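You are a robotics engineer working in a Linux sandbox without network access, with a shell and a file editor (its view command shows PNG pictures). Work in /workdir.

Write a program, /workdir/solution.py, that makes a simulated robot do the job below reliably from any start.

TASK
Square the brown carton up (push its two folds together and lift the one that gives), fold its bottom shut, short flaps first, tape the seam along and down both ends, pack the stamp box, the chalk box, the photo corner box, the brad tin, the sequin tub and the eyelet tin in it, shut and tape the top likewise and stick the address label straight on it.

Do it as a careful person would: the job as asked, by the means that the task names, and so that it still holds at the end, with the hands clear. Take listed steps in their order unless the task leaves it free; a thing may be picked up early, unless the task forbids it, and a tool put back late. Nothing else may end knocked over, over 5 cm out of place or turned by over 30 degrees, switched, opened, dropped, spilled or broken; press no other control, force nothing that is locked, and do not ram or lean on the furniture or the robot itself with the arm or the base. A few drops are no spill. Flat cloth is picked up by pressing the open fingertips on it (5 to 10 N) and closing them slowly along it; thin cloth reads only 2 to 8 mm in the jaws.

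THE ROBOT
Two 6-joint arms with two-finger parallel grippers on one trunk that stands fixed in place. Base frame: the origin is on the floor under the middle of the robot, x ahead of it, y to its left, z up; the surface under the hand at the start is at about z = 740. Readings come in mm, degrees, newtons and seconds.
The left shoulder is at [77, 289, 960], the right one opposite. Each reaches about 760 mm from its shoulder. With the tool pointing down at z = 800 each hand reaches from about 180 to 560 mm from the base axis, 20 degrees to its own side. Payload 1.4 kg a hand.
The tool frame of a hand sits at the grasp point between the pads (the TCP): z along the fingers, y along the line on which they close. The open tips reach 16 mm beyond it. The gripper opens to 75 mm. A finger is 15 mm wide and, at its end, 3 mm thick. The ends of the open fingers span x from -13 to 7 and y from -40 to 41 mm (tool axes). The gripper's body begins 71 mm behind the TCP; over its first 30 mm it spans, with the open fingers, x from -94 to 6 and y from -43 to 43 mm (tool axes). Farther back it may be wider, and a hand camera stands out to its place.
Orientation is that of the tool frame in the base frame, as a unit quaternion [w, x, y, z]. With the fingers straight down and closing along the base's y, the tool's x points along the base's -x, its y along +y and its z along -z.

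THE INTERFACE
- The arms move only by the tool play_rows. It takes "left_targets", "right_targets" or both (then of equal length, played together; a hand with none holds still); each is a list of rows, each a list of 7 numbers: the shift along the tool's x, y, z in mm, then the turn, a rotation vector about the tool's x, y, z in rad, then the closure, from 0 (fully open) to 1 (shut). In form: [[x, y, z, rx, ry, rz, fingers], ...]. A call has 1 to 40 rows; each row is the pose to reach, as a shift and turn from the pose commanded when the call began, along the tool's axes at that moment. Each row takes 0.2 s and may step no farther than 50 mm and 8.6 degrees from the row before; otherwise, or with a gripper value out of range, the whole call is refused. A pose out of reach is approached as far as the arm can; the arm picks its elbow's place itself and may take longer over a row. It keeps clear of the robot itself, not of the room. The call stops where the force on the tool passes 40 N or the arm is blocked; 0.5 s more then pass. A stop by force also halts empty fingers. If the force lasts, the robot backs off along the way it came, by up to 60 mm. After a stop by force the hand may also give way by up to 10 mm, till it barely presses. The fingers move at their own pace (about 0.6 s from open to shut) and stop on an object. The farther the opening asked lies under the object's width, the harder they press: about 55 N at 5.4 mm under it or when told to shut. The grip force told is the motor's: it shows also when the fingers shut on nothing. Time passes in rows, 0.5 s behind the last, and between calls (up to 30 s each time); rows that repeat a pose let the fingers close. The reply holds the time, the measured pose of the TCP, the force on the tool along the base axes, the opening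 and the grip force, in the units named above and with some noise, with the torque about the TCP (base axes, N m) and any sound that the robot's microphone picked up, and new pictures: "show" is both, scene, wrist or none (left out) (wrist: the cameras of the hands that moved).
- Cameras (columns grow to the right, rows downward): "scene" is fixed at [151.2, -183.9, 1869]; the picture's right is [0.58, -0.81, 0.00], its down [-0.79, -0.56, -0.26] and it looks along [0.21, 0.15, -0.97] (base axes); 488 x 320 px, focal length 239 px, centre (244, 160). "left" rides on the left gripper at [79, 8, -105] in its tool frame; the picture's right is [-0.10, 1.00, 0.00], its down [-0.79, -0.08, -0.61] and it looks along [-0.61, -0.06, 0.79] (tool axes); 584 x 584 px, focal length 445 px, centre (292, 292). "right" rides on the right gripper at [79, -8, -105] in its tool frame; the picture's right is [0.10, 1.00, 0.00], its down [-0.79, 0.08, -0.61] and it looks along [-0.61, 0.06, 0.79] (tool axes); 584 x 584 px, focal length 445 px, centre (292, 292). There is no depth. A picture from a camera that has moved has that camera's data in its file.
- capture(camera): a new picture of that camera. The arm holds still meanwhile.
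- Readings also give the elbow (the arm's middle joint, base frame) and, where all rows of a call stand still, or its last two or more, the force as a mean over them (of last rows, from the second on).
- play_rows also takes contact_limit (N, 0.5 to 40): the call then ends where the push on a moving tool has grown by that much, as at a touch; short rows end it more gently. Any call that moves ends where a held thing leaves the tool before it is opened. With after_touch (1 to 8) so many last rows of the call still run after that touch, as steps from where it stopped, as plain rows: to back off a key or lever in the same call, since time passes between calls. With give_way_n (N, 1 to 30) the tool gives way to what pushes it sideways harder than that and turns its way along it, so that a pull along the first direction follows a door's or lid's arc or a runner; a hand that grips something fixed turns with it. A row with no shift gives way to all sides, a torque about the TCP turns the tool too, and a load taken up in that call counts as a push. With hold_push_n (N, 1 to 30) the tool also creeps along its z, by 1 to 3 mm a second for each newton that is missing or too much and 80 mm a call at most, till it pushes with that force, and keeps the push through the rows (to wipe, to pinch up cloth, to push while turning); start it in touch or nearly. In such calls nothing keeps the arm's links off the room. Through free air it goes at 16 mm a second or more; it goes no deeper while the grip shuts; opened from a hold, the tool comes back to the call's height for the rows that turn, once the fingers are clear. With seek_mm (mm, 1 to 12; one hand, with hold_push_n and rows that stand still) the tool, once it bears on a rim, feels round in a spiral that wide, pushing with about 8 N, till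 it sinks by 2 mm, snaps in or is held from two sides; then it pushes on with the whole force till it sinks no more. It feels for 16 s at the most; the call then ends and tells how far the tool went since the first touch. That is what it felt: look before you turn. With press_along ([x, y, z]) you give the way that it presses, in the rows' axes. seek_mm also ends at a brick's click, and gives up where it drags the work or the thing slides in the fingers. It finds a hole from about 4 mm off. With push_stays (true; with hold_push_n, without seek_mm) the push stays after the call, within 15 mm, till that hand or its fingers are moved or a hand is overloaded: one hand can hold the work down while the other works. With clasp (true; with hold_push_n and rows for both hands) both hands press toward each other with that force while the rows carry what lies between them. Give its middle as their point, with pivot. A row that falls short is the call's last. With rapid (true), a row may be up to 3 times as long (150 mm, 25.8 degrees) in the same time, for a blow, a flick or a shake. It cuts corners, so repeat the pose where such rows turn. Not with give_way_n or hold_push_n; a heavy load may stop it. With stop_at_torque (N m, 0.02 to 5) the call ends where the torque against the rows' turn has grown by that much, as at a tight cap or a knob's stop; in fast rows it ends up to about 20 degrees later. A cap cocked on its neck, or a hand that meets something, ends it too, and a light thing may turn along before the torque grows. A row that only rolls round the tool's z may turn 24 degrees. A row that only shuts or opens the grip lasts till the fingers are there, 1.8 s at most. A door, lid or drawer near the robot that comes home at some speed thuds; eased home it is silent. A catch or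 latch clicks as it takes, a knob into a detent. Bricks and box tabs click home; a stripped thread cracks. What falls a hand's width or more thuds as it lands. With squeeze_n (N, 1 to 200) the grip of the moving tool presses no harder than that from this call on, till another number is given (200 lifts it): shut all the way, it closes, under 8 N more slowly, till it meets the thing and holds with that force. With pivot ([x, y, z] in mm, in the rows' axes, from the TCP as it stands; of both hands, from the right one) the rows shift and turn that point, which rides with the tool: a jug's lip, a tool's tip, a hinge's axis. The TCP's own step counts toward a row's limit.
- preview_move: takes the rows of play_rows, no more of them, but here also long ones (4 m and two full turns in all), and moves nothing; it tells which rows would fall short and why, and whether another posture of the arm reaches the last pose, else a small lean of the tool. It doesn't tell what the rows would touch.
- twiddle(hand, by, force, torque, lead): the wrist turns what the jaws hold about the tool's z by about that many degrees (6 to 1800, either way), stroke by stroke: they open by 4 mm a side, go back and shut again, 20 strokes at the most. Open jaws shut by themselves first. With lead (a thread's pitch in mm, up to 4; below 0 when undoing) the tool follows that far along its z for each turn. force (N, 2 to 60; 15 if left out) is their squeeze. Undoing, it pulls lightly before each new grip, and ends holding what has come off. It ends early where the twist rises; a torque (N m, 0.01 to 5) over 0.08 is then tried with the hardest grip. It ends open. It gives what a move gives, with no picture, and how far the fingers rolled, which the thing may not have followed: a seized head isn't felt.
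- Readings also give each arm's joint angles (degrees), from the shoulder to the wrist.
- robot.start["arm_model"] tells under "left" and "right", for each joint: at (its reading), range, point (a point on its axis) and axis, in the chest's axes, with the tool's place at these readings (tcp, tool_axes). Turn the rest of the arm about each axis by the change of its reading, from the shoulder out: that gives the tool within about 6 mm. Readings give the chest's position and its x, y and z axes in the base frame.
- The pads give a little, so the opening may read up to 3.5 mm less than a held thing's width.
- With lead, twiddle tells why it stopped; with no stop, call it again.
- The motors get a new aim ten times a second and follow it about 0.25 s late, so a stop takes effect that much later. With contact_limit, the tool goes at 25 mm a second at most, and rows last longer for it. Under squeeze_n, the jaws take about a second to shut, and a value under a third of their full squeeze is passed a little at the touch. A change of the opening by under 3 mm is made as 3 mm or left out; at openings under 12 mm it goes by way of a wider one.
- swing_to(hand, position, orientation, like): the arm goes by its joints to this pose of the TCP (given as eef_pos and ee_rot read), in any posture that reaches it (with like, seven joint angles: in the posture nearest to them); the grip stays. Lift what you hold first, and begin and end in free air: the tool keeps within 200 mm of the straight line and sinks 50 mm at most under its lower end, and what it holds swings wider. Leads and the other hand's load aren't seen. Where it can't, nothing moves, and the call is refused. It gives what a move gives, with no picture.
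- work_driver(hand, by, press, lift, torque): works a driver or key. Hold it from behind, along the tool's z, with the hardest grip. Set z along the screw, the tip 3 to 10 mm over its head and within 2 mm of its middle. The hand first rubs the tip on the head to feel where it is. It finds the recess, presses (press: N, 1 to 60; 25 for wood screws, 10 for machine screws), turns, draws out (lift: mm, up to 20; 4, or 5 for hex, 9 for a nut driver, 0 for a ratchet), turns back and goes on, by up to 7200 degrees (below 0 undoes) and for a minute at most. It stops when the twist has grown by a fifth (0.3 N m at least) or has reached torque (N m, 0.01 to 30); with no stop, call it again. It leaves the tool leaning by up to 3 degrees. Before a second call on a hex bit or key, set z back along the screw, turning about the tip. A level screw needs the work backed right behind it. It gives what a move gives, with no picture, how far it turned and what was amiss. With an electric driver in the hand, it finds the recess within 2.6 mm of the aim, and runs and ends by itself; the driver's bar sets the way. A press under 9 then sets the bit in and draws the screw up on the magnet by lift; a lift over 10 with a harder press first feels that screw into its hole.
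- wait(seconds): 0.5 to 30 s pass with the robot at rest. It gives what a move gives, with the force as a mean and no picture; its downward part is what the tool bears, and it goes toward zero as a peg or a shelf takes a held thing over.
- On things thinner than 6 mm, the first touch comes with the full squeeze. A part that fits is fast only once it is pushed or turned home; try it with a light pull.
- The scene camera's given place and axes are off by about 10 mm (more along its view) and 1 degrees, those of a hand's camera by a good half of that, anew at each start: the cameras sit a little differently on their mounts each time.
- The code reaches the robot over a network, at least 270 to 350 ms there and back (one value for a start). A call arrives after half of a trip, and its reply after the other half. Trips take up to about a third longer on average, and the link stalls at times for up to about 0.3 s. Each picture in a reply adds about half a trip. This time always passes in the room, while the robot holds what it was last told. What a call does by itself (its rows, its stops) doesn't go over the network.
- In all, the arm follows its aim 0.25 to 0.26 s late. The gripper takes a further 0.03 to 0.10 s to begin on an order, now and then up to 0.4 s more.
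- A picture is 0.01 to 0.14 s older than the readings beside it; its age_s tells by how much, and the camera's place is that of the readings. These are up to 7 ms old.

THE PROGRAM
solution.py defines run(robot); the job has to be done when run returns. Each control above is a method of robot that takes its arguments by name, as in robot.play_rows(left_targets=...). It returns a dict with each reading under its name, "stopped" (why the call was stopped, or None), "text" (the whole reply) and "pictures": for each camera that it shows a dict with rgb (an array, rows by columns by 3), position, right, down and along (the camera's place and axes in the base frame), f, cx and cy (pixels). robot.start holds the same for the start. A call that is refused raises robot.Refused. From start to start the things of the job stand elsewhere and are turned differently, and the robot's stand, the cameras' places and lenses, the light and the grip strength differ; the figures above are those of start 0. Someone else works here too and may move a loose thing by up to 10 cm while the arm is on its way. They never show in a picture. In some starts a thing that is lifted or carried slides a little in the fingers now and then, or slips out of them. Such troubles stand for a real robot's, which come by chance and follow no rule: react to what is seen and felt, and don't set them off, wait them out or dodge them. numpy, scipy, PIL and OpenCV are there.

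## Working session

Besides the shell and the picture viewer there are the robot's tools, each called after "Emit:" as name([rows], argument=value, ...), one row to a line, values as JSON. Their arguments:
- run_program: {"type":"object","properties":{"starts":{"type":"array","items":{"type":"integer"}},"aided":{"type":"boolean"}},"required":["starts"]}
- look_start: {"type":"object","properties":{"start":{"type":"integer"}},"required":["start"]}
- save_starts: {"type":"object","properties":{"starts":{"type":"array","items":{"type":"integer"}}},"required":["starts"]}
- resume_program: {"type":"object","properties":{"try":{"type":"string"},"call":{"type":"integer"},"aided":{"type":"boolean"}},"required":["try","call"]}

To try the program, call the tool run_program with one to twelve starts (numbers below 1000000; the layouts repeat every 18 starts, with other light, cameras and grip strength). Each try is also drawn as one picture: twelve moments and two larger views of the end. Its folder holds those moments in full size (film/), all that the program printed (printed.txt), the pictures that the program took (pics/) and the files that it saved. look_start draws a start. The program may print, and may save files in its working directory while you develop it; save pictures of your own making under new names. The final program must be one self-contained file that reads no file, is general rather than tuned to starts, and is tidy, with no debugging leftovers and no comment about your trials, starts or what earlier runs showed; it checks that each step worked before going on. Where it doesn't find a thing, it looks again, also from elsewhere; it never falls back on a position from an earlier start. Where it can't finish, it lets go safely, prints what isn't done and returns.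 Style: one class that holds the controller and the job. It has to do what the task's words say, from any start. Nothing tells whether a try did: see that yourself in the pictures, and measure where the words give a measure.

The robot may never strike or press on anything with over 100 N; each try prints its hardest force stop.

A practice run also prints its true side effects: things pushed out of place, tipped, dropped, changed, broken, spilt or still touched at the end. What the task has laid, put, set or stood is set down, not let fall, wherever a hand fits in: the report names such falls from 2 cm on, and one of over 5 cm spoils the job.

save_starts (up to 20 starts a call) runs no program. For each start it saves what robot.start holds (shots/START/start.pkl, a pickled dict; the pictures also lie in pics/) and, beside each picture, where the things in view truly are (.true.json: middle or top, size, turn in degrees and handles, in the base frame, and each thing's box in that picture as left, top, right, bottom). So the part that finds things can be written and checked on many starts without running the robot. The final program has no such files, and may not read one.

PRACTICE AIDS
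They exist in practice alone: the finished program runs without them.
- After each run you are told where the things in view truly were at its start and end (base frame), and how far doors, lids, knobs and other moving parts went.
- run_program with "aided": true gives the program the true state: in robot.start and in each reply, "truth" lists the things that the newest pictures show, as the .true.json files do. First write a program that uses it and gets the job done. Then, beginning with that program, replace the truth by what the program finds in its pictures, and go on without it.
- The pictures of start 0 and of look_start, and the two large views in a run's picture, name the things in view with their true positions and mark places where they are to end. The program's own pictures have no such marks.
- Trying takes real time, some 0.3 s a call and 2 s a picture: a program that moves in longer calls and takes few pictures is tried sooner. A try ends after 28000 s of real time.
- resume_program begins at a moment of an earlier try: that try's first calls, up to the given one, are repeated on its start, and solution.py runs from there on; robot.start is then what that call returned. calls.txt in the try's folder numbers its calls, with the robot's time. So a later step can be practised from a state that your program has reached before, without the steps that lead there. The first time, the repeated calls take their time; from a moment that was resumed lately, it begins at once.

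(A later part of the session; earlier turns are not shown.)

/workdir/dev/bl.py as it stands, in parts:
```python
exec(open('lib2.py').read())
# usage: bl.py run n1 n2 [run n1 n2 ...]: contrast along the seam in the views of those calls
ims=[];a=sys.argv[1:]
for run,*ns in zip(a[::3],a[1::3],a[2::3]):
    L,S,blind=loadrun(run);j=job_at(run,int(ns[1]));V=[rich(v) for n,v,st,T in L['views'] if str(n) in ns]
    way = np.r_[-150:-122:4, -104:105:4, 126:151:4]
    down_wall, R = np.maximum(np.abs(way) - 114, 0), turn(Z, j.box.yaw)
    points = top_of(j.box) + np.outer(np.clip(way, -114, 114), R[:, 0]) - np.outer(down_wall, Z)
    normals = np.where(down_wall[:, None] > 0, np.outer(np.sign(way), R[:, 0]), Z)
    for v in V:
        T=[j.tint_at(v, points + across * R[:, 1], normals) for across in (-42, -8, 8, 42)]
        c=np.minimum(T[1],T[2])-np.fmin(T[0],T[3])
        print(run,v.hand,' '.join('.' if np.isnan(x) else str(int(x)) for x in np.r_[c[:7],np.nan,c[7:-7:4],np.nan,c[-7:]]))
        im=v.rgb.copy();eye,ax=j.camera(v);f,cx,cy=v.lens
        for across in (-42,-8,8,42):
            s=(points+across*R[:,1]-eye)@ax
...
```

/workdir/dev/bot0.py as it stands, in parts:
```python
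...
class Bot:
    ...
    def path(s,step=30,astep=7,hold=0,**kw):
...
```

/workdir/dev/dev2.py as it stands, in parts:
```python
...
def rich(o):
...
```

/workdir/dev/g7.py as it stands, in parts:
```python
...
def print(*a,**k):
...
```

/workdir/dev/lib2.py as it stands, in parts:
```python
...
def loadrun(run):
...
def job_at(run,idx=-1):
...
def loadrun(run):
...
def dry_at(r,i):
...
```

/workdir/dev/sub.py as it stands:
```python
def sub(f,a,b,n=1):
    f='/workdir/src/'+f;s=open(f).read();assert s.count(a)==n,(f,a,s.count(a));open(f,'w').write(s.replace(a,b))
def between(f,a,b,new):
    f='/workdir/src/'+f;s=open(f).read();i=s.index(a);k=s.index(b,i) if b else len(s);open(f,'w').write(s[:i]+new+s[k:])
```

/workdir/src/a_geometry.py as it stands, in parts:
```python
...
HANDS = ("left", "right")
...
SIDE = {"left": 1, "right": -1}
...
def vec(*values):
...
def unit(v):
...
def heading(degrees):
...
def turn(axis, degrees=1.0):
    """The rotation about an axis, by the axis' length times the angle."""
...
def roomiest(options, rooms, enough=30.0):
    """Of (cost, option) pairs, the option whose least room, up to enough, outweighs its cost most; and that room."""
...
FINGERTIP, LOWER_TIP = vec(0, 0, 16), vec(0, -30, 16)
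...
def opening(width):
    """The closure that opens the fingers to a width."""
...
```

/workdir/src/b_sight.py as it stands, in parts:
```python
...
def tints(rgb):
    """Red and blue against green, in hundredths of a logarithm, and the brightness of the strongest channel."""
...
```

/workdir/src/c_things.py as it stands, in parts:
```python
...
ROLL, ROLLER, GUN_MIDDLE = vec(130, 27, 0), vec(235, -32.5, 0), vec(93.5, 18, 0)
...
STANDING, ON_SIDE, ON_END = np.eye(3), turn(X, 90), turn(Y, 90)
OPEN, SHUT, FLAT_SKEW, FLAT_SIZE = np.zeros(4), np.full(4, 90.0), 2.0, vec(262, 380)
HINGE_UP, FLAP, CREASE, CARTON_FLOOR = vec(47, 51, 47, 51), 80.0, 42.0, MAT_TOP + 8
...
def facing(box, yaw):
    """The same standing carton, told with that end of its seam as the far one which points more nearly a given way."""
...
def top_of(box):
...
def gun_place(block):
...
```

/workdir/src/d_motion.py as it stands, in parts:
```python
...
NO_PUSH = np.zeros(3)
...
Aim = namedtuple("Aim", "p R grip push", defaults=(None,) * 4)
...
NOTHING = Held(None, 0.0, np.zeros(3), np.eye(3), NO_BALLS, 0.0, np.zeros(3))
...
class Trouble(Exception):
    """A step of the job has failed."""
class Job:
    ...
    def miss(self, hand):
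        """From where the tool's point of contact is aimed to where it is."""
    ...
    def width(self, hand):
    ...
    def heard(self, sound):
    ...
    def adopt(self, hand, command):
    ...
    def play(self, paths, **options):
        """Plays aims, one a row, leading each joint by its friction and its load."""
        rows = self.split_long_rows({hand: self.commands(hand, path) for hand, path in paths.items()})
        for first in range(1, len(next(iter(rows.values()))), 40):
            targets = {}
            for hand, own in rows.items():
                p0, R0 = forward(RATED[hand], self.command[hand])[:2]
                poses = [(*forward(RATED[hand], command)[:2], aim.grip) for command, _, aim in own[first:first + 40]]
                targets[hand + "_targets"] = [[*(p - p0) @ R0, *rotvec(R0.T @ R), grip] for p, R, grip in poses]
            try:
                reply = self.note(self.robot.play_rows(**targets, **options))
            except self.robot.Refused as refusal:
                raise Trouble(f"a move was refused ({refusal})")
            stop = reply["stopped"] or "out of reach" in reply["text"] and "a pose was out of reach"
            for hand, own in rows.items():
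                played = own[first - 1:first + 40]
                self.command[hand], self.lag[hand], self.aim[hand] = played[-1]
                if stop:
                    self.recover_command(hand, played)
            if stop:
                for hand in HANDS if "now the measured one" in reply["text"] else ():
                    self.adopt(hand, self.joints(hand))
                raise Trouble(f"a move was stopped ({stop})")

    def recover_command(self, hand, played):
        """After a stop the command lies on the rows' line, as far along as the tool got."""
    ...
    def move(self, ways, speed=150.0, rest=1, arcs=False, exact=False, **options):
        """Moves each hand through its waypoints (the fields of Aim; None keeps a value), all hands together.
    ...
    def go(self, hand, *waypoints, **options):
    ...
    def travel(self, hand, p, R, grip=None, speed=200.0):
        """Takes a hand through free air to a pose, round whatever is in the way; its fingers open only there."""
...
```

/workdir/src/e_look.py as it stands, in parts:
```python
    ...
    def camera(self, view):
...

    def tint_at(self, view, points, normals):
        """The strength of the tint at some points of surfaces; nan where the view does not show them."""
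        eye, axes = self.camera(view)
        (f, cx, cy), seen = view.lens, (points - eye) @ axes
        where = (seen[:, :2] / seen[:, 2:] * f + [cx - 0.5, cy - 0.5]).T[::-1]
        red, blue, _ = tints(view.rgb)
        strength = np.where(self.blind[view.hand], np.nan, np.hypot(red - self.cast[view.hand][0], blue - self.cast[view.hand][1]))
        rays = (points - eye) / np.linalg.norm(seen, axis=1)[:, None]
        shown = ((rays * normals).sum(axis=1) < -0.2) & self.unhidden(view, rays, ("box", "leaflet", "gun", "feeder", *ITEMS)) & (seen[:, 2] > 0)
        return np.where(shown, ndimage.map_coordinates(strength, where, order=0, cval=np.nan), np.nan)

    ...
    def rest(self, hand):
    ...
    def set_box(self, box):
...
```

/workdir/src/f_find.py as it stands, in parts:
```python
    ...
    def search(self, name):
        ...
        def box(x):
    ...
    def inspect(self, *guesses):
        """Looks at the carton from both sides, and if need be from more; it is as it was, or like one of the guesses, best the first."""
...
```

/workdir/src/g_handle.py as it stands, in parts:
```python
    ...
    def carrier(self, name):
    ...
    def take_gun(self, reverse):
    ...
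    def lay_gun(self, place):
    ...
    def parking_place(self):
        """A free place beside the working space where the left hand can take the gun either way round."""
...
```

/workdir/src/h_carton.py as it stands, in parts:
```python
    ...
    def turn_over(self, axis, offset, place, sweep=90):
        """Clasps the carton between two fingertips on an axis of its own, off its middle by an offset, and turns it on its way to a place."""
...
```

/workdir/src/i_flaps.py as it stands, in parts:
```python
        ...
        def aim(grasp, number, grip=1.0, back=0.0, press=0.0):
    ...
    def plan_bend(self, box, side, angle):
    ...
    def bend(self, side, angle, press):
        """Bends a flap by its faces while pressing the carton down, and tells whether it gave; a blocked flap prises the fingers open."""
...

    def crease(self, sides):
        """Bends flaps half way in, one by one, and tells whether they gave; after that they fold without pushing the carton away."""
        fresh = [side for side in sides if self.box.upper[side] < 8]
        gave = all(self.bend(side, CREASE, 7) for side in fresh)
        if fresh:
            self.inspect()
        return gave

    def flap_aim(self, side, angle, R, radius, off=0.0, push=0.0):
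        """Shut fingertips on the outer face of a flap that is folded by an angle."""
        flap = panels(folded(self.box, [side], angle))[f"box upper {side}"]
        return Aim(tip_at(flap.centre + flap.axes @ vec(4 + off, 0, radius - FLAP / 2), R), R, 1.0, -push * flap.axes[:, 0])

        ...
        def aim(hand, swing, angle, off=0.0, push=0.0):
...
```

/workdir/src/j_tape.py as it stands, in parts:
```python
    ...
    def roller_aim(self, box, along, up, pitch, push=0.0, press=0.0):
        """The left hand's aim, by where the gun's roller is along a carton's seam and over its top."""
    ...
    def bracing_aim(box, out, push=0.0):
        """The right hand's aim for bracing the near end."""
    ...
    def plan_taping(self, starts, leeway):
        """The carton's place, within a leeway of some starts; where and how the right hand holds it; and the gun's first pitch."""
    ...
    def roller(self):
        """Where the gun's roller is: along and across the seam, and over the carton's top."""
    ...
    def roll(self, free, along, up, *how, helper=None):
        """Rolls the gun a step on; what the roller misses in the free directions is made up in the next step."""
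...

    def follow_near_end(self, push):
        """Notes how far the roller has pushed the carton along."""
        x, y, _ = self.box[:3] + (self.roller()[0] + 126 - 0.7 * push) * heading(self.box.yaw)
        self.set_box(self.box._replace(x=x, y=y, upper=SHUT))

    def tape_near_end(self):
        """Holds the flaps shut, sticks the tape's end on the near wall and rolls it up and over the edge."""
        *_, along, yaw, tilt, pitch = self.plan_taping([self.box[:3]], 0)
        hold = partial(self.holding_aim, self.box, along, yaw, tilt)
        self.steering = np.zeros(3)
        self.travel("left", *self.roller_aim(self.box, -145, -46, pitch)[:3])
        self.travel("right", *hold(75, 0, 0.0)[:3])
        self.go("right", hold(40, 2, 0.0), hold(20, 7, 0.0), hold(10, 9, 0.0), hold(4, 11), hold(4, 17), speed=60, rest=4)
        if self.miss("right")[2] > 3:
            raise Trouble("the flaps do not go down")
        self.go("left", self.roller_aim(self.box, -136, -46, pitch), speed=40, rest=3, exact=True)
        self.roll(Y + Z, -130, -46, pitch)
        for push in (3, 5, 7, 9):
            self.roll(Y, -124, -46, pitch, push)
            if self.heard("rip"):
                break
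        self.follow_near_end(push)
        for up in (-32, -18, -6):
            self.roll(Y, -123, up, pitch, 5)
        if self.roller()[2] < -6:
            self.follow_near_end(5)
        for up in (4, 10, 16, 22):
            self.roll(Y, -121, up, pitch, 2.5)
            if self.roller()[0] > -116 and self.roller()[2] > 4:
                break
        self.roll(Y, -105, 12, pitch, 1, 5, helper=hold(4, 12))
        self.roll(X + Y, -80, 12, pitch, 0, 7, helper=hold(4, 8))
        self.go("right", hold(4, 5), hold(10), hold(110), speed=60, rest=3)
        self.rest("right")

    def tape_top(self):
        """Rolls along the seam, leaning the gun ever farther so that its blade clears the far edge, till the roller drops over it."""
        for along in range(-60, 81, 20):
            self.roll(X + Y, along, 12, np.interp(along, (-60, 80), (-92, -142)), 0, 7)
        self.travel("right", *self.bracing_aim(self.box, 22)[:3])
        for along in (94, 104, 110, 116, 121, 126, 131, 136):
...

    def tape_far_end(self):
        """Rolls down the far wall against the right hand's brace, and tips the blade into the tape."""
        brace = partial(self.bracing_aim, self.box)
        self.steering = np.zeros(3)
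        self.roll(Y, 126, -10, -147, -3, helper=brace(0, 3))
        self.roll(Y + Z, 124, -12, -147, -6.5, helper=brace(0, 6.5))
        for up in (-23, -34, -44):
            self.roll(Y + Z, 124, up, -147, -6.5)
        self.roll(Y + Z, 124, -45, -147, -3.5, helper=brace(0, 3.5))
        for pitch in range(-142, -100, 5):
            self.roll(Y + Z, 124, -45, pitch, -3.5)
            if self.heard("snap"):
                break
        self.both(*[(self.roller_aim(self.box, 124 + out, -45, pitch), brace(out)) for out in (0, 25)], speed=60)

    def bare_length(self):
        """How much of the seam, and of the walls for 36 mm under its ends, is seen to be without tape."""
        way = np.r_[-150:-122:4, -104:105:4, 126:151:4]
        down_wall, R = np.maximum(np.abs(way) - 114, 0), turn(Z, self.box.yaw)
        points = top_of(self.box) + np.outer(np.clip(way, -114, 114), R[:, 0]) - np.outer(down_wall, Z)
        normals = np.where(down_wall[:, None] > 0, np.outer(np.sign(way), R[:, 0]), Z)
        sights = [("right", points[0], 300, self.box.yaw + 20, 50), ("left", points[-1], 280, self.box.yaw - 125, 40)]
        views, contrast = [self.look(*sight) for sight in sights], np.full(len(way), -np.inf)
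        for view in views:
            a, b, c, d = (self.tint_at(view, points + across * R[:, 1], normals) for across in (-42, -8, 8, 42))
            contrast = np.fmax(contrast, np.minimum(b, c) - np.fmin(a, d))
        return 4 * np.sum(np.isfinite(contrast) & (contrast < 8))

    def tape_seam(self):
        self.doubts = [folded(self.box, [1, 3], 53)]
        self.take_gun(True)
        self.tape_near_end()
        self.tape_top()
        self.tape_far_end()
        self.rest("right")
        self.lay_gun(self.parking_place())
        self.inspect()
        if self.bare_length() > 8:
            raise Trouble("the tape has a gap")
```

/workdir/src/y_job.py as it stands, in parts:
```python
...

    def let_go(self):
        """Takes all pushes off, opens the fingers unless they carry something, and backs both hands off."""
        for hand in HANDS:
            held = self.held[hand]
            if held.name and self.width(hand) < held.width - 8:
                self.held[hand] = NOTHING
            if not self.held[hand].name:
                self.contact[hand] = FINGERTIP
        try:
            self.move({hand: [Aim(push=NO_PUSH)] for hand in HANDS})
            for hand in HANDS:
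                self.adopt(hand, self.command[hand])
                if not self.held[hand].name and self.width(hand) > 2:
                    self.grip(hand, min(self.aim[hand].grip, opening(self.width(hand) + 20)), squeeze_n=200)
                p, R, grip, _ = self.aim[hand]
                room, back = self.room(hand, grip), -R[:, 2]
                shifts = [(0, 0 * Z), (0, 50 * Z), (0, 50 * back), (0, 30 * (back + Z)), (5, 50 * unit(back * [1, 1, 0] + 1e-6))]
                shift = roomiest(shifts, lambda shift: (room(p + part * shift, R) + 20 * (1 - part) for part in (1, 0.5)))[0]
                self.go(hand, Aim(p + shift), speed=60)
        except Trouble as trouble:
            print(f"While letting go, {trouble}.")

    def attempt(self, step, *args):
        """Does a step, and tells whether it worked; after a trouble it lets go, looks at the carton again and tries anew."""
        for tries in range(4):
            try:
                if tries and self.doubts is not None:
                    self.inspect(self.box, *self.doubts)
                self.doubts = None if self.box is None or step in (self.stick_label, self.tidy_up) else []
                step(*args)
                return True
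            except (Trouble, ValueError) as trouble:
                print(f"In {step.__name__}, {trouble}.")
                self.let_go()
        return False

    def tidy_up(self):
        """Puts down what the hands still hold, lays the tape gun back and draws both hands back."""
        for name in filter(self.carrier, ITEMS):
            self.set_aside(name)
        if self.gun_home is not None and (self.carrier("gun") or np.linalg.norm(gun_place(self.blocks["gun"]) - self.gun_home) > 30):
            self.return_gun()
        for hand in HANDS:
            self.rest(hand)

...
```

View /workdir/v/a.png

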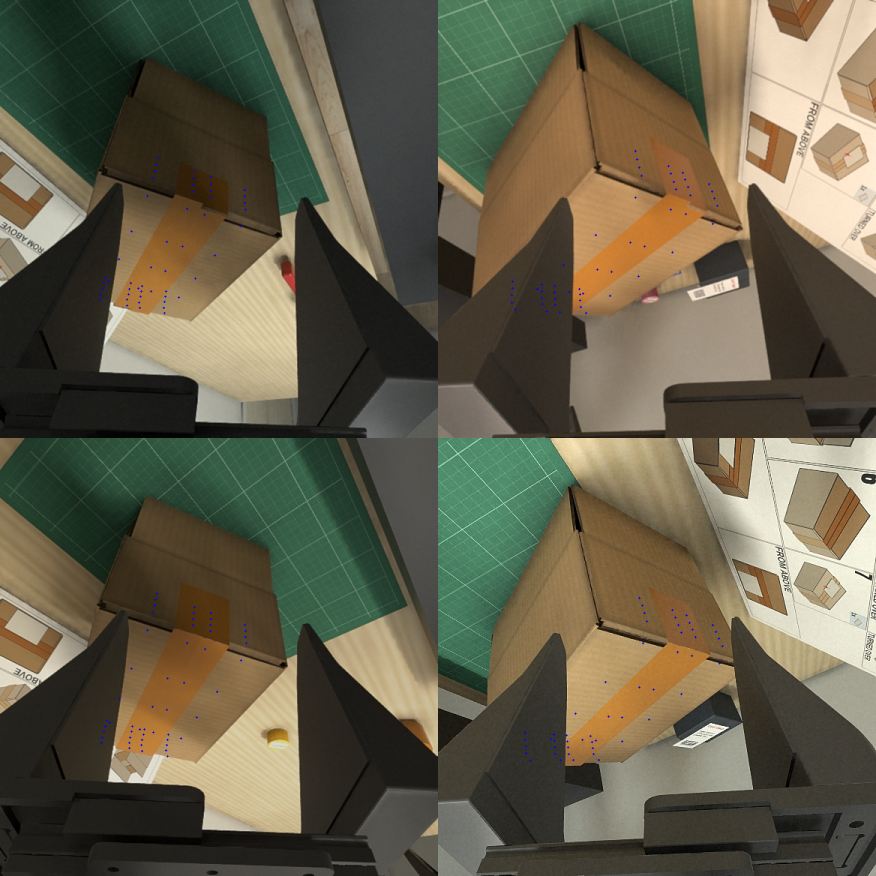

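```bash
cd /workdir/dev; cat > bl2.py <<'E'
exec(open('lib2.py').read())
for run in sys.argv[1:]:
  L,S,blind=loadrun(run)
  vs=L['views']
  t=open(f'../runs/{run}/dev.txt').read().split('\n') if os.path.exists(f'../runs/{run}/dev.txt') else []
  ends=[(int(re.search(r'\[(\d+)\]',a)[1]),b) for a,b in zip(t,t[1:]) if b.startswith('  bare')]
  for n0,b in ends:
    n,v=[(n,rich(v)) for n,v,st,T in vs if n>n0][1];j=job_at(run,n)
    R=turn(Z,j.box.yaw);eye,ax=j.camera(v);f,cx,cy=v.lens;red,blue,br=tints(v.rgb);o=[]
    for across in (-42,-8,8,42):
        P=top_of(j.box)+114*R[:,0]+across*R[:,1]-np.outer([16,24,32],Z);s=(P-eye)@ax;w=(s[:,:2]/s[:,2:]*f+[cx,cy]).T[::-1]
        o.append([ndimage.map_coordinates(c,w,order=0).mean() for c in(red-j.cast[v.hand][0],blue-j.cast[v.hand][1],br)])
    o=np.array(o);ray=unit(P[1]-eye)
    print(run,n,b,'red',o[:,0].round(),'blue',o[:,1].round(),'br',o[:,2].round(),'cos',round(ray@R[:,0],2))
E
sed -i '1a import os,re' bl2.py; python3 bl2.py 114_start2 114_start3 114_start4 114_start5 114_start6
```

```text
114_start2 371   bare 16 red [27. 37. 38. 27.] blue [-43. -45. -47. -43.] br [119. 134. 133. 121.] cos -0.5
114_start2 446   bare 72 red [20. 21. 23. 27.] blue [-31. -33. -37. -41.] br [156. 145. 131. 120.] cos 0.05
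114_start3 304   bare 268 red [26. 27. 26. 26.] blue [-43. -45. -45. -42.] br [117. 114. 114. 122.] cos -0.49
114_start3 386   bare 28 red [26. 35. 37. 26.] blue [-44. -40. -43. -41.] br [129. 150. 149. 133.] cos -0.5
114_start3 459   bare 28 red [27. 35. 36. 26.] blue [-44. -38. -41. -42.] br [121. 140. 138. 123.] cos -0.48
114_start4 274   bare 0 red [25. 38. 39. 26.] blue [-44. -62. -65. -44.] br [126. 143. 143. 128.] cos -0.51
114_start5 375   bare 248 red [27. 27. 28. 28.] blue [-42. -43. -44. -41.] br [118. 118. 118. 130.] cos -0.51
114_start6 255   bare 0 red [27. 38. 40. 26.] blue [-43. -48. -54. -42.] br [ 99. 116. 117. 103.] cos -0.51
114_start6 545   bare 0 red [28. 43. 42. 25.] blue [-45. -61. -66. -43.] br [ 97. 107. 106.  93.] cos -0.51
```

```bash
cd /workdir/dev; cat > oo.py <<'E'
exec(open('lib2.py').read())
run=sys.argv[1];L,S,blind=loadrun(run)
for n in range(int(sys.argv[2]),int(sys.argv[3])+1):
    name,kw,r=L['log'][n]
    if name!='play_rows':continue
    w,x,y,z=L['log'][n-1][2].get('left_ee_rot',[1,0,0,0])
    o=[]
    for h in HANDS:
        if h+'_targets' in kw:
            k=n-1
            while h+'_ee_rot' not in L['log'][k][2]:k-=1
            w,x,y,z=L['log'][k][2][h+'_ee_rot'];R=Rotation.from_quat([x,y,z,w]).as_matrix();T=np.array(kw[h+'_targets'])
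            o.append(f"{h[0]}{len(T)} first{(R@T[0,:3]).round()} last{(R@T[-1,:3]).round()} moved{(vec(*r[h+'_eef_pos'])-L['log'][k][2][h+'_eef_pos']).round()}")
    print(n,*o);ex=[l for l in r['text'].split('\n') if 'reach' in l]
    if ex:print('    ',ex[0][:420])
E
python3 oo.py 114_start5 403 420 | sed 's/  */ /g'; python3 oo.py 114_start5 189 191| sed 's/  */ /g'
```

```text
403 l4 first[ 1. -0. 6.] last[ 2. -1. 12.] moved[ 1. -1. 11.]
404 l4 first[-4. -4. 9.] last[-7. -7. 17.] moved[ 1. 1. 11.]
 left hand out of reach, approached as far as the arm can: row 2 (row 2: the arm would meet the other arm; short by 4.0 mm and 1.0 degrees)
405 l8 first[-8. -7. 14.] last[-16. -14. 27.] moved[0. 0. 0.] r8 first[1. 1. 3.] last[17. 23. 90.] moved[-0. 0. 0.]
 left hand out of reach, approached as far as the arm can: row 1 (row 1: the arm would meet the other arm; short by 17.0 mm and 5.0 degrees)
406 r14 first[ -1. -21. 17.] last[-131. -244. 114.] moved[-130. -224. 106.]
 right hand out of reach, approached as far as the arm can: row 9 (row 9: joint 4 at its end (1 is at the shoulder); short by 17.0 mm and 2.0 degrees)
407 l3 first[-8. -8. 13.] last[-17. -15. 26.] moved[-1. -1. 1.] r3 first[-2. 8. 1.] last[-5. 17. 3.] moved[-0. -0. -0.]
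 right hand out of reach, approached as far as the arm can: row 1 (row 1: joint 4 at its end (1 is at the shoulder); short by 8.0 mm and 8.0 degrees)
408 r8 first[ 6. -7. -1.] last[ 20. -19. -2.] moved[ 10. -26. -3.]
410 r5 first[-31. -4. -17.] last[-61. -8. -43.] moved[-58. -8. -41.]
412 l7 first[-16. -7. 8.] last[-59. -6. -25.] moved[-50. -10. -17.]
413 r11 first[29. 15. 19.] last[174. 239. -17.] moved[167. 238. -8.]
414 r13 first[ 0. -0. 3.] last[ -49. -55. -132.] moved[ 3. -1. -37.]
 right hand out of reach, approached as far as the arm can: row 8 (row 8: the arm would meet the other arm; short by 11.0 mm and 2.0 degrees)
415 l2 first[0. 0. 0.] last[0. 0. 0.] moved[-0. 0. -0.] r2 first[-0. -4. -7.] last[-0. -4. -7.] moved[ 7. 2. -3.]
416 l2 first[-4. -7. 32.] last[-4. -7. 32.] moved[-1. -1. 0.]
 left hand out of reach, approached as far as the arm can: row 1 (row 1: the arm would meet the other arm; short by 26.0 mm and 6.0 degrees)
417 l2 first[-5. -7. 32.] last[-5. -7. 32.] moved[-0. -0. 0.] r2 first[0. 0. 0.] last[0. 0. 0.] moved[0. 0. 0.]
 left hand out of reach, approached as far as the arm can: row 1 (row 1: the arm would meet the other arm; short by 33.0 mm and 8.0 degrees)
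418 l2 first[-6. -7. 32.] last[-6. -7. 32.] moved[-0. 0. 0.] r2 first[ 8. 2. -2.] last[ 8. 2. -2.] moved[ 0. 0. -2.]
 left hand out of reach, approached as far as the arm can: row 1 (row 1: the arm would meet the other arm; short by 34.0 mm and 8.0 degrees)
419 l2 first[-6. -7. 32.] last[-6. -7. 32.] moved[-0. -0. 2.] r2 first[ 1. 1. -2.] last[ 1. 1. -2.] moved[-1. 1. -2.]
 left hand out of reach, approached as far as the arm can: row 1 (row 1: the arm would meet the other arm; short by 28.0 mm and 6.0 degrees)
420 l3 first[-3. -4. 17.] last[-6. -7. 34.] moved[-3. -2. 9.] r3 first[-0. 1. -1.] last[-1. 1. -1.] moved[ 0. 0. -1.]
 left hand out of reach, approached as far as the arm can: row 2 (row 2: the arm would meet the other arm; short by 19.0 mm and 5.0 degrees)
189 r6 first[0. 0. 0.] last[0. 0. 0.] moved[-0. 0. -0.]
 right hand out of reach, approached as far as the arm can: row 1 (row 1: the arm can't take that pose from this posture; short by 0.0 mm and 3.0 degrees)
190 l2 first[0. 0. 0.] last[0. 0. 0.] moved[-0. 0. -0.] r2 first[-1. -2. -2.] last[-1. -2. -2.] moved[ 2. 2. 11.]
191 l6 first[ 1. -0. 1.] last[ 1. -0. 1.] moved[-0. -0. 0.]
```

```bash
cd /workdir/dev; python3 lg.py 114_start6 415 467 | grep -A1 -E "(18|17|19) \[.* w[0-9]{1,2} *$" | grep -v "w7[45]" | cut -c1-200; cat ../src/k_pack.py; sed -n '110,147p' ../src/c_things.py
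```

```text
419 play r18 [417 17 901] e[ 1 -4 15] F[-5 -1 24] w8 
420 play r5 [415 15 877] e[-1 -7 -8] F[-1 -2 15] w3 
--
427 play r18 [540  6 912] e[-5 13 27] F[-9 -9 17] w4 
428 play r5 [545 -2 886] e[-1 6 -0] F[ 0 -2 12] w3 
--
--
460 play r18 [398 11 885] e[ 2 -6 -1] F[-1 -1 12] w3 
461 play r9 [388 34 899] e[ 3 -2 1] F[-9 -9 -3] w3 

    # -------------------------------------------------------------- the packing

    def turn_upright(self):
        """Tips the carton twice, from bottom up to bottom down."""
        self.set_box(facing(self.box, 0))
        while self.box.lower[1] < 45:
            self.turn_over(Y, vec(0, 0, -9.5), self.work_place(0))
            if self.box.tipped[2, 2] < -0.5:
                self.set_box(self.box._replace(tipped=STANDING, upper=OPEN, lower=SHUT))

    def turn_for_packing(self):
        self.drag(self.work_place(-60))

    def look_inside(self):
        """Notes the items that are seen in the open carton and whose place is not known."""
        for hand in HANDS:
            self.rest(OTHER[hand])
            view = self.look(hand, middle_of(self.box), 320, -SIDE[hand] * 45, 80)
            for name, item in ITEMS.items():
                points, areas = self.footprint([view], [item.colour], CARTON_FLOOR + item.size[2], ("box", *ITEMS))
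                inside = within(plan_of(self.box), points)
                if name not in self.blocks and areas[inside].sum() > 500:
                    centre = vec(*np.median(points[inside], axis=0), CARTON_FLOOR + item.size[2] / 2)
                    self.blocks[name] = Block(centre, turn(Z, self.box.yaw), item.size / 2)

    def pack(self, name):
        item = ITEMS[name]
        if name not in self.blocks and not self.carrier(name):
            self.look_inside()
        if name in self.blocks and within(plan_of(self.box), self.blocks[name].centre[:2]):
            return
        if not self.carrier(name) and abs(self.reach_for(name)[2] - item.tilt) > 12:
            self.set_aside(name)
        hand, tilt = self.take_item(name)
        slot = vec(self.box.x, self.box.y, CARTON_FLOOR) + turn(Z, self.box.yaw) @ vec(*item.slot, 0)
        self.set_item_down(hand, slot, self.box.yaw + item.facing, tilt)

    def check_packing(self):
        """Packs once more what is not seen in the carton but somewhere else."""
        for name in filter(self.carrier, ITEMS):
            self.pack(name)
        for name in ITEMS:
            self.blocks.pop(name, None)
        self.look_inside()
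        for name in [name for name in ITEMS if name not in self.blocks]:
            if self.look_for(name):
                self.pack(name)
        for name in ITEMS:
            self.blocks.pop(name, None)
    return box._replace(yaw=near, upper=np.roll(box.upper, places), lower=np.roll(box.lower, places))


def top_of(box):
    return middle_of(box) + 53 * Z


def plan_of(box):
    """The rectangle that a standing carton covers."""
    return Block(top_of(box), turn(Z, box.yaw), vec(114, 84, 0))


def within(block, points):
    """Whether points (x, y) lie over or under a block that lies flat."""
    return np.all(np.abs((points - block.centre[:2]) @ block.axes[:2, :2]) < block.half[:2], axis=-1)


def yaw_of(block):
    return np.degrees(np.arctan2(block.axes[1, 0], block.axes[0, 0]))


def leaflet_block(x, y, yaw):
    axes = turn(Z, yaw) @ turn(Y, LEAFLET_LEAN)
    return Block(vec(x, y, TABLE) + axes @ (LEAFLET_HALF * [1, 0, 1]), axes, LEAFLET_HALF)


def gun_block(x, y, yaw):
    return Block(vec(x, y, GUN_HEIGHT) + turn(Z, yaw) @ GUN_MIDDLE, turn(Z, yaw), vec(154, 63, 29))


def gun_place(block):
    return vec(*(block.centre - block.axes @ GUN_MIDDLE)[:2], yaw_of(block))


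def footprint_balls(block):
    """Points along the rim of a block that lies flat, at the height of the table."""
    rim = [(a, b, 0) for a, b in cuboid(np.linspace(-1, 1, 9), np.linspace(-1, 1, 9)) if max(abs(a), abs(b)) == 1]
    return np.array([(x, y, TABLE + 10, 0) for x, y, _ in block.centre + (rim * block.half) @ block.axes.T])
```

```bash
cd /workdir/dev; python3 - <<'E'
from sub import *
between('i_flaps.py','    def crease(self','    def flap_aim(','''    def crease(self, sides):
        """Bends flaps half way in, one by one, and tells whether they gave; after that they fold without pushing the carton away."""
        for _ in range(2):
            fresh = [side for side in sides if self.box.upper[side] < 8]
            if fresh:
                gave = all(self.bend(side, CREASE, 7) for side in fresh)
                self.inspect()
                if not gave:
                    return False
        return True

''')
between('j_tape.py','    def follow_near_end(self','    def tape_far_end(','''    def follow_near_end(self, push):
        """Notes how far the roller has pushed the carton along."""
        x, y, _ = self.box[:3] + (self.roller()[0] + 126 - 0.7 * push) * heading(self.box.yaw)
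        self.set_box(self.box._replace(x=x, y=y))

    def start_tape(self, pitch):
        """Presses the roller on the near wall till the tape is heard to take; it does only on the seam, and the gun may droop in the fingers."""
        gun = self.held["left"]
        for droop in (4, 13, -5, 21):
            self.contact["left"], self.steering = gun.origin + gun.axes @ (ROLLER - droop * Z), np.zeros(3)
            self.go("left", self.roller_aim(self.box, -137, -44, pitch), speed=40, rest=3, exact=True)
            self.roll(Y + Z, -131, -44, pitch)
            for up, push in ((-44, 3), (-44, 5), (-43, 6.5), (-39, 6.5)):
                self.roll(Y + Z, -124, up, pitch, push)
                if self.heard("rip"):
                    return self.follow_near_end(push)
            self.follow_near_end(push)
            self.go("left", self.roller_aim(self.box, -128, -44, pitch), self.roller_aim(self.box, -143, -44, pitch), speed=40)
        raise Trouble("the tape does not stick")

    def tape_near_end(self):
        """Holds the flaps shut, sticks the tape's end on the near wall and rolls it up and over the edge."""
        *_, along, yaw, tilt, pitch = self.plan_taping([self.box[:3]], 0)
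        hold = partial(self.holding_aim, self.box, along, yaw, tilt)
        self.travel("left", *self.roller_aim(self.box, -145, -44, pitch)[:3])
        self.travel("right", *hold(75, 0, 0.0)[:3])
        self.go("right", hold(40, 2, 0.0), hold(20, 7, 0.0), hold(10, 9, 0.0), hold(4, 11), hold(4, 17), speed=60, rest=4)
        if self.miss("right")[2] > 3:
            raise Trouble("the flaps do not go down")
        self.start_tape(pitch)
        for up in (-32, -18, -6):
            self.roll(Y, -123, up, pitch, 5)
        if self.roller()[2] < -6:
            self.follow_near_end(5)
        for up in (4, 10, 16, 22):
            self.roll(Y, -121, up, pitch, 2.5)
            if self.roller()[0] > -116 and self.roller()[2] > 4:
                break
        self.roll(Y, -105, 12, pitch, 1, 5, helper=hold(4, 12))
        self.roll(X + Y, -80, 12, pitch, 0, 7, helper=hold(4, 8))
        self.go("right", hold(4, 5), hold(10), hold(110), speed=60, rest=3)
        self.rest("right")

    def tape_top(self):
        """Rolls along the seam, leaning the gun ever farther so that its blade clears the far edge, till the roller drops over it."""
        silent = 0
        for along in range(-60, 81, 20):
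            self.roll(X + Y, along, 12, np.interp(along, (-60, 80), (-92, -142)), 0, 7)
            silent = 0 if self.heard("rip") else silent + 1
            if silent > 1 or self.roller()[2] < -6:
                raise Trouble("the tape does not run out along the seam")
        self.doubts = [self.box]
        self.set_box(self.box._replace(upper=SHUT))
        self.travel("right", *self.bracing_aim(self.box, 22)[:3])
        for along in (94, 104, 110, 116, 121, 126, 131, 136):
            self.roll(X + Y, along, 10, -147, 0, 4.5)
            if self.roller()[2] < 2:
                return

''')
sub('j_tape.py','''            a, b, c, d = (self.tint_at(view,''','''            a, b, c, d = (self.redness_at(view,''',1)
sub('j_tape.py','(contrast < 8)','(contrast < 5)',1)
between('j_tape.py','    def tape_seam(self','        self.tape_near_end()','''    def tape_seam(self):
        """Tapes the seam in one pass. After a failed pass the gun is taken anew and the carton is put back in its place."""
        if self.carrier("gun"):
            self.lay_gun(self.parking_place())
            self.inspect(self.box._replace(upper=HALF_SHUT), self.box._replace(upper=SHUT))
        self.set_box(facing(self.box, self.taping_place[2]))
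        if np.any(np.abs(self.box[:3] - self.taping_place) > (25, 25, 8)):
            self.turn_over(Y, np.zeros(3), self.taping_place, 0)
        self.set_box(self.box._replace(upper=HALF_SHUT))
        self.doubts = [self.box._replace(upper=SHUT)]
        self.take_gun(True)
''')
sub('c_things.py','OPEN, SHUT, FLAT_SKEW, FLAT_SIZE = np.zeros(4), np.full(4, 90.0), 2.0, vec(262, 380)','OPEN, HALF_SHUT, SHUT, FLAT_SKEW, FLAT_SIZE = np.zeros(4), vec(87, 53, 87, 53), np.full(4, 90.0), 2.0, vec(262, 380)',1)
between('e_look.py','    def tint_at(self','        rays = (points - eye) / np.linalg','''    def redness_at(self, view, points, normals):
        """The red tint at some points of surfaces; nan where the view does not show them."""
        eye, axes = self.camera(view)
        (f, cx, cy), seen = view.lens, (points - eye) @ axes
        where = (seen[:, :2] / seen[:, 2:] * f + [cx - 0.5, cy - 0.5]).T[::-1]
        red = np.where(self.blind[view.hand], np.nan, tints(view.rgb)[0])
''')
sub('e_look.py','ndimage.map_coordinates(strength, where','ndimage.map_coordinates(red, where',1)
sub('y_job.py','''        if self.gun_home is not None and (self.carrier("gun") or np.linalg.norm(gun_place(self.blocks["gun"]) - self.gun_home) > 30):
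''','''        if self.carrier("gun"):
            self.lay_gun(self.parking_place())
        if self.gun_home is not None and np.linalg.norm(gun_place(self.blocks["gun"]) - self.gun_home) > 30:
''',1)
E
grep -n "tint_at\|redness_at" ../src/*.py | cut -c1-120; sed -i 's/tint_at/redness_at/' bl.py; python3 bl.py 114_start3 384 386 114_start2 369 371 114_start3 302 304 114_start6 543 545 114_start4 272 274; sed -n '150,220p' ../src/e_look.py | grep -n "def " ; grep -n "def rest" -A16 ../src/*.py | cut -d- -f2- | cut -c1-170;  grep -n "def set_box" -A8 ../src/*.py | cut -d- -f2- | cut -c1-170
```

```text
../src/e_look.py:50:    def redness_at(self, view, points, normals):
../src/j_tape.py:153:            a, b, c, d = (self.redness_at(view, points + across * R[:, 1], normals) for across in (
114_start3 right 22 23 21 24 24 24 24 . 17 17 19 19 20 19 20 18 17 18 18 18 18 18 . . . . . . . .
114_start3 left . . . . . . . . . . . . 18 18 17 19 19 20 20 21 21 23 . 9 9 9 8 8 9 8
114_start2 right 21 22 20 22 22 21 23 . 21 20 19 18 19 19 18 17 16 17 18 18 17 22 . . . . . . . .
114_start2 left . . . . . . . . . . 16 17 18 16 19 18 20 21 20 21 21 22 . 11 10 9 11 9 9 10
114_start3 right 0 0 -1 -1 -1 -1 0 . 0 0 1 0 0 6 -58 24 -17 -7 -9 -7 -4 -5 . . . . . . . .
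114_start3 left . . . . . . . . . . 0 -1 0 0 0 0 0 0 1 1 0 -5 . 0 0 0 1 0 0 0
114_start6 right 15 14 15 15 15 15 14 . 23 22 22 22 21 21 19 18 17 17 17 17 17 24 . . . . . . . .
114_start6 left . . . . . . . . . . . . . 17 17 17 18 20 20 21 21 22 . 16 17 17 17 17 17 16
114_start4 right 25 25 25 24 25 24 24 . 21 19 18 18 20 20 19 18 18 17 18 17 17 26 . . . . . . . .
114_start4 left . . . . . . . . . . . 16 17 17 17 17 18 18 19 18 18 21 . 13 13 13 12 13 13 12
6:    def rest(self, hand):
11:    def meet_camera(self, hand, views):
28:    def calibrate(self, views):
43:        def misses(x):
68:    def set_box(self, box):
../src/e_look.py:155:    def rest(self, hand):
156-        place = vec(260, SIDE[hand] * 340, 965)
157-        if not self.held[hand].name and np.linalg.norm(self.aim[hand].p - place) > 15:
158-            self.travel(hand, place, down(0, -5))
159-
160-    def meet_camera(self, hand, views):
161-        """Learns a camera's colour cast and what its gripper hides; gives the rays to the open fingertips."""
162-        red, blue, bright = np.array([tints(view.rgb) for view in views]).transpose(1, 0, 2, 3)
163-        green = (red < -35) & (blue < -5) & (bright > 50)
164-        if green.sum() < 5000:
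165-            raise Trouble("the cutting mat is not in sight")
166-        self.cast[hand] = vec(np.median(red[green]), np.median(blue[green])) - MAT_TINT
167-        peak = np.sort(bright, axis=0)[-2]
168-        patches = ndimage.label(ndimage.binary_opening(peak < 0.56 * np.median(peak[:200])))[0]
169-        gripper = np.isin(patches, patches[-60:][patches[-60:] > 0])
170-        self.blind[hand] = ndimage.binary_dilation(gripper, iterations=3)
171-        tips = []
../src/e_look.py:217:    def set_box(self, box):
218-        self.box = box
219-        self.blocks.update(panels(box))
```

```bash
cd /workdir/dev; python3 - <<'E'
from sub import *
sub('j_tape.py','(contrast < 5)','(contrast < 4.5)',1)
sub('d_motion.py','''            stop = reply["stopped"] or "out of reach" in reply["text"] and "a pose was out of reach"
            for hand, own in rows.items():
                played = own[first - 1:first + 40]
                self.command[hand], self.lag[hand], self.aim[hand] = played[-1]
                if stop:
                    self.recover_command(hand, played)
''','''            short = re.search(r"out of reach.*?row (\\d+)", reply["text"])
            stop = reply["stopped"] or short and "a pose was out of reach"
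            for hand, own in rows.items():
                played = own[first - 1:first + 40]
                self.command[hand], self.lag[hand], self.aim[hand] = played[-1]
                if stop:
                    self.recover_command(hand, played[int(short[1]) - 1:][:2] if short else played)
''',1)
between('y_job.py','    def let_go(self','    def attempt(self','''    def back_off(self, hand):
        """Opens a hand's fingers a little unless they carry something, and draws it back where there is most room."""
        self.adopt(hand, self.command[hand])
        if not self.held[hand].name and self.width(hand) > 2:
            self.grip(hand, min(self.aim[hand].grip, opening(self.width(hand) + 20)), squeeze_n=200)
        p, R, grip, _ = self.aim[hand]
        room, back = self.room(hand, grip), -R[:, 2]
        ways = (Z, back, back + Z, back * [1, 1, 0] + 1e-6, SIDE[hand] * Y, SIDE[hand] * Y + Z)
        shifts = [(0, 0 * Z)] + [(0, 50 * unit(way)) for way in ways]
        shift = roomiest(shifts, lambda shift: (room(p + part * shift, R) + 20 * (1 - part) for part in (1, 0.5)))[0]
        self.go(hand, Aim(p + shift), speed=60)

    def let_go(self):
        """Takes all pushes off and backs both hands off; a hand that the other one hems in tries again after it."""
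        for hand in HANDS:
            held = self.held[hand]
            if held.name and self.width(hand) < held.width - 8:
                self.held[hand] = NOTHING
            if not self.held[hand].name:
                self.contact[hand] = FINGERTIP
        with suppress(Trouble):
            self.move({hand: [Aim(push=NO_PUSH)] for hand in HANDS})
        hemmed = set(HANDS)
        for hand in 2 * HANDS:
            with suppress(Trouble):
                if hand in hemmed:
                    self.back_off(hand)
                    hemmed.remove(hand)

''')
E
head -22 ../src/a_geometry.py; grep -n "^HANDS" ../src/*.py; cat t2.py | cut -c1-200
```

```text
"""Erects, packs, tapes and labels a carton with two soft arms."""
from collections import namedtuple
from copy import copy
from functools import lru_cache, partial
from itertools import product

import cv2
import numpy as np
from scipy import ndimage
from scipy.spatial.distance import cdist
from scipy.spatial.transform import Rotation

# Lengths are in mm, forces in N and angles in degrees; only the joints' angles are in rad.
HANDS = ("left", "right")
OTHER = {"left": "right", "right": "left"}
SIDE = {"left": 1, "right": -1}
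X, Y, Z = np.eye(3)
TABLE = 740.0


def vec(*values):
    return np.array(values, float)
../src/a_geometry.py:14:HANDS = ("left", "right")
exec(open('lib2.py').read())
J=[(r,found(int(r))) for r in sys.argv[3:]];make_dry();a,b=int(sys.argv[1]),int(sys.argv[2])
Job.pinch.__globals__['DRY']=1;_w=Job.width;Job.width=lambda j,h:max(_w(j,h),3)
def srch(j,n):pass
Job.search=srch
_pt=Job.plan_taping
def pt(j,s,l):
    _c=climb;R=[]
    def c(*a):r=_c(*a);R.append(r[1]);return r
    globals()['climb']=c
    try:x=_pt(j,s,l)
    finally:globals()['climb']=_c
    if 1:NOTE.append(f'tape{x.round()} r{max(R):.0f}'.replace('.','').replace('  ',' '))
    return x
Job.plan_taping=pt
for nm in('shift_item','set_aside'):
    def w(f,nm=nm):
        def g(j,n):NOTE.append(nm[:5]+':'+n[:2]);return f(j,n)
        return g
    setattr(Job,nm,w(getattr(Job,nm)))
_pl=Job.plan_label
def pl(j):o=_pl(j);NOTE.append(f'label{o}');return o
Job.plan_label=pl
for r,j in J:
    NOTE=[];t0=time.time()
    for i,(tag,f,*args) in enumerate(j.steps()+[('gun',j.tidy_up)]):
        if i==0:continue
        fn=f'cache/dry{r}_{i}.pkl'
        if i<a:continue
        if i==a and a>1:
            st,rd,cmd,q=pickle.load(open(fn,'rb'));j.__dict__.update(rich(pickle.loads(st)));j.reading=rd;j.robot.r=dict(rd);j.robot.cmd=cmd;j.robot.q=q
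        pickle.dump((dump(j),{k:v for k,v in j.reading.items() if k not in('pictures','arm_model')},j.robot.cmd,j.robot.q),open(fn,'wb'))
        if i>b:break
        AUD.clear()
        try:f(*args);e=''
        except Trouble as x:e=' TROUBLE '+str(x)
        low={k[:5]:round(v) for k,v in AUD.items() if v<(1 if k=='joint' else 4 if k in ITEMS or k in('gun','feeder') else 8) and not(args and k==args[0]) and not(k=='gun' and 'gun' in f.__name__+tag 
        if low or e:NOTE.append(f"<{i} {f.__name__[:12]} {low or ''}{e}>".replace("'",''))
        if e:break
    print(r,*NOTE,f"{j.reading['time']:.0f}s cpu{time.time()-t0:.0f}",flush=True)
```

```bash
cd /workdir/dev; sed -i 's/^from collections import namedtuple/import re\nfrom collections import namedtuple\nfrom contextlib import suppress/' ../src/a_geometry.py; sed -i 's/^Job.search=srch/Job.search=srch;Job.heard=lambda j,s:True/' t2.py; ls cache | grep -c dry; cat > t3.py <<'E'
exec(open('lib2.py').read())
for k in sys.argv[1:]:
  for st in (10,22):
    try:j=dry_at(int(k),st)
    except Exception as e:print(k,st,'no cache');continue
    j.box=facing(j.box,-60);print(k,st,vec(*j.box[:3]),[round(j.plan_bend(j.box,s,-25)[2]) for s in (1,3)])
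E
OMP_NUM_THREADS=1 python3 t3.py 1 4 5 8 12; (OMP_NUM_THREADS=1 python3 t2.py 10 13 2 > /tmp/a.txt 2>&1 & OMP_NUM_THREADS=1 python3 t2.py 22 26 5; wait; cat /tmp/a.txt)
```

```text
442
1 10 [392.  12. -90.] [-43, 40]
1 22 [392.  12. -60.] [40, 40]
4 10 [392.  12. -90.] [-48, 40]
4 22 [392.  12. -60.] [40, 40]
5 10 [392.  12. -90.] [-60, 40]
5 22 [392.  12. -60.] [40, 40]
8 10 [392.  12. -90.] [-45, 40]
8 22 [392.  12. -60.] [40, 40]
12 10 [392.  12. -90.] [-37, 40]
12 22 [392.  12. -60.] [40, 40]
5 tape[419 -4 33 25 55 58 -84] r16 <23 fold_long_fl {cmd: 4}> tape[419 -4 33 24 55 58 -85] r16 <24 tape_seam {cmd: 1}> label(25, -35, 0, -1) 1482s cpu31
2 tape[396  7 27 27 55 46 -79] r19 <10 fold_short_f {cmd: 0}> <11 fold_long_fl {cmd: -3}> tape[396  7 27 21 55 46 -78] r20 <12 tape_seam {cmd: 4}> 715s cpu35
```

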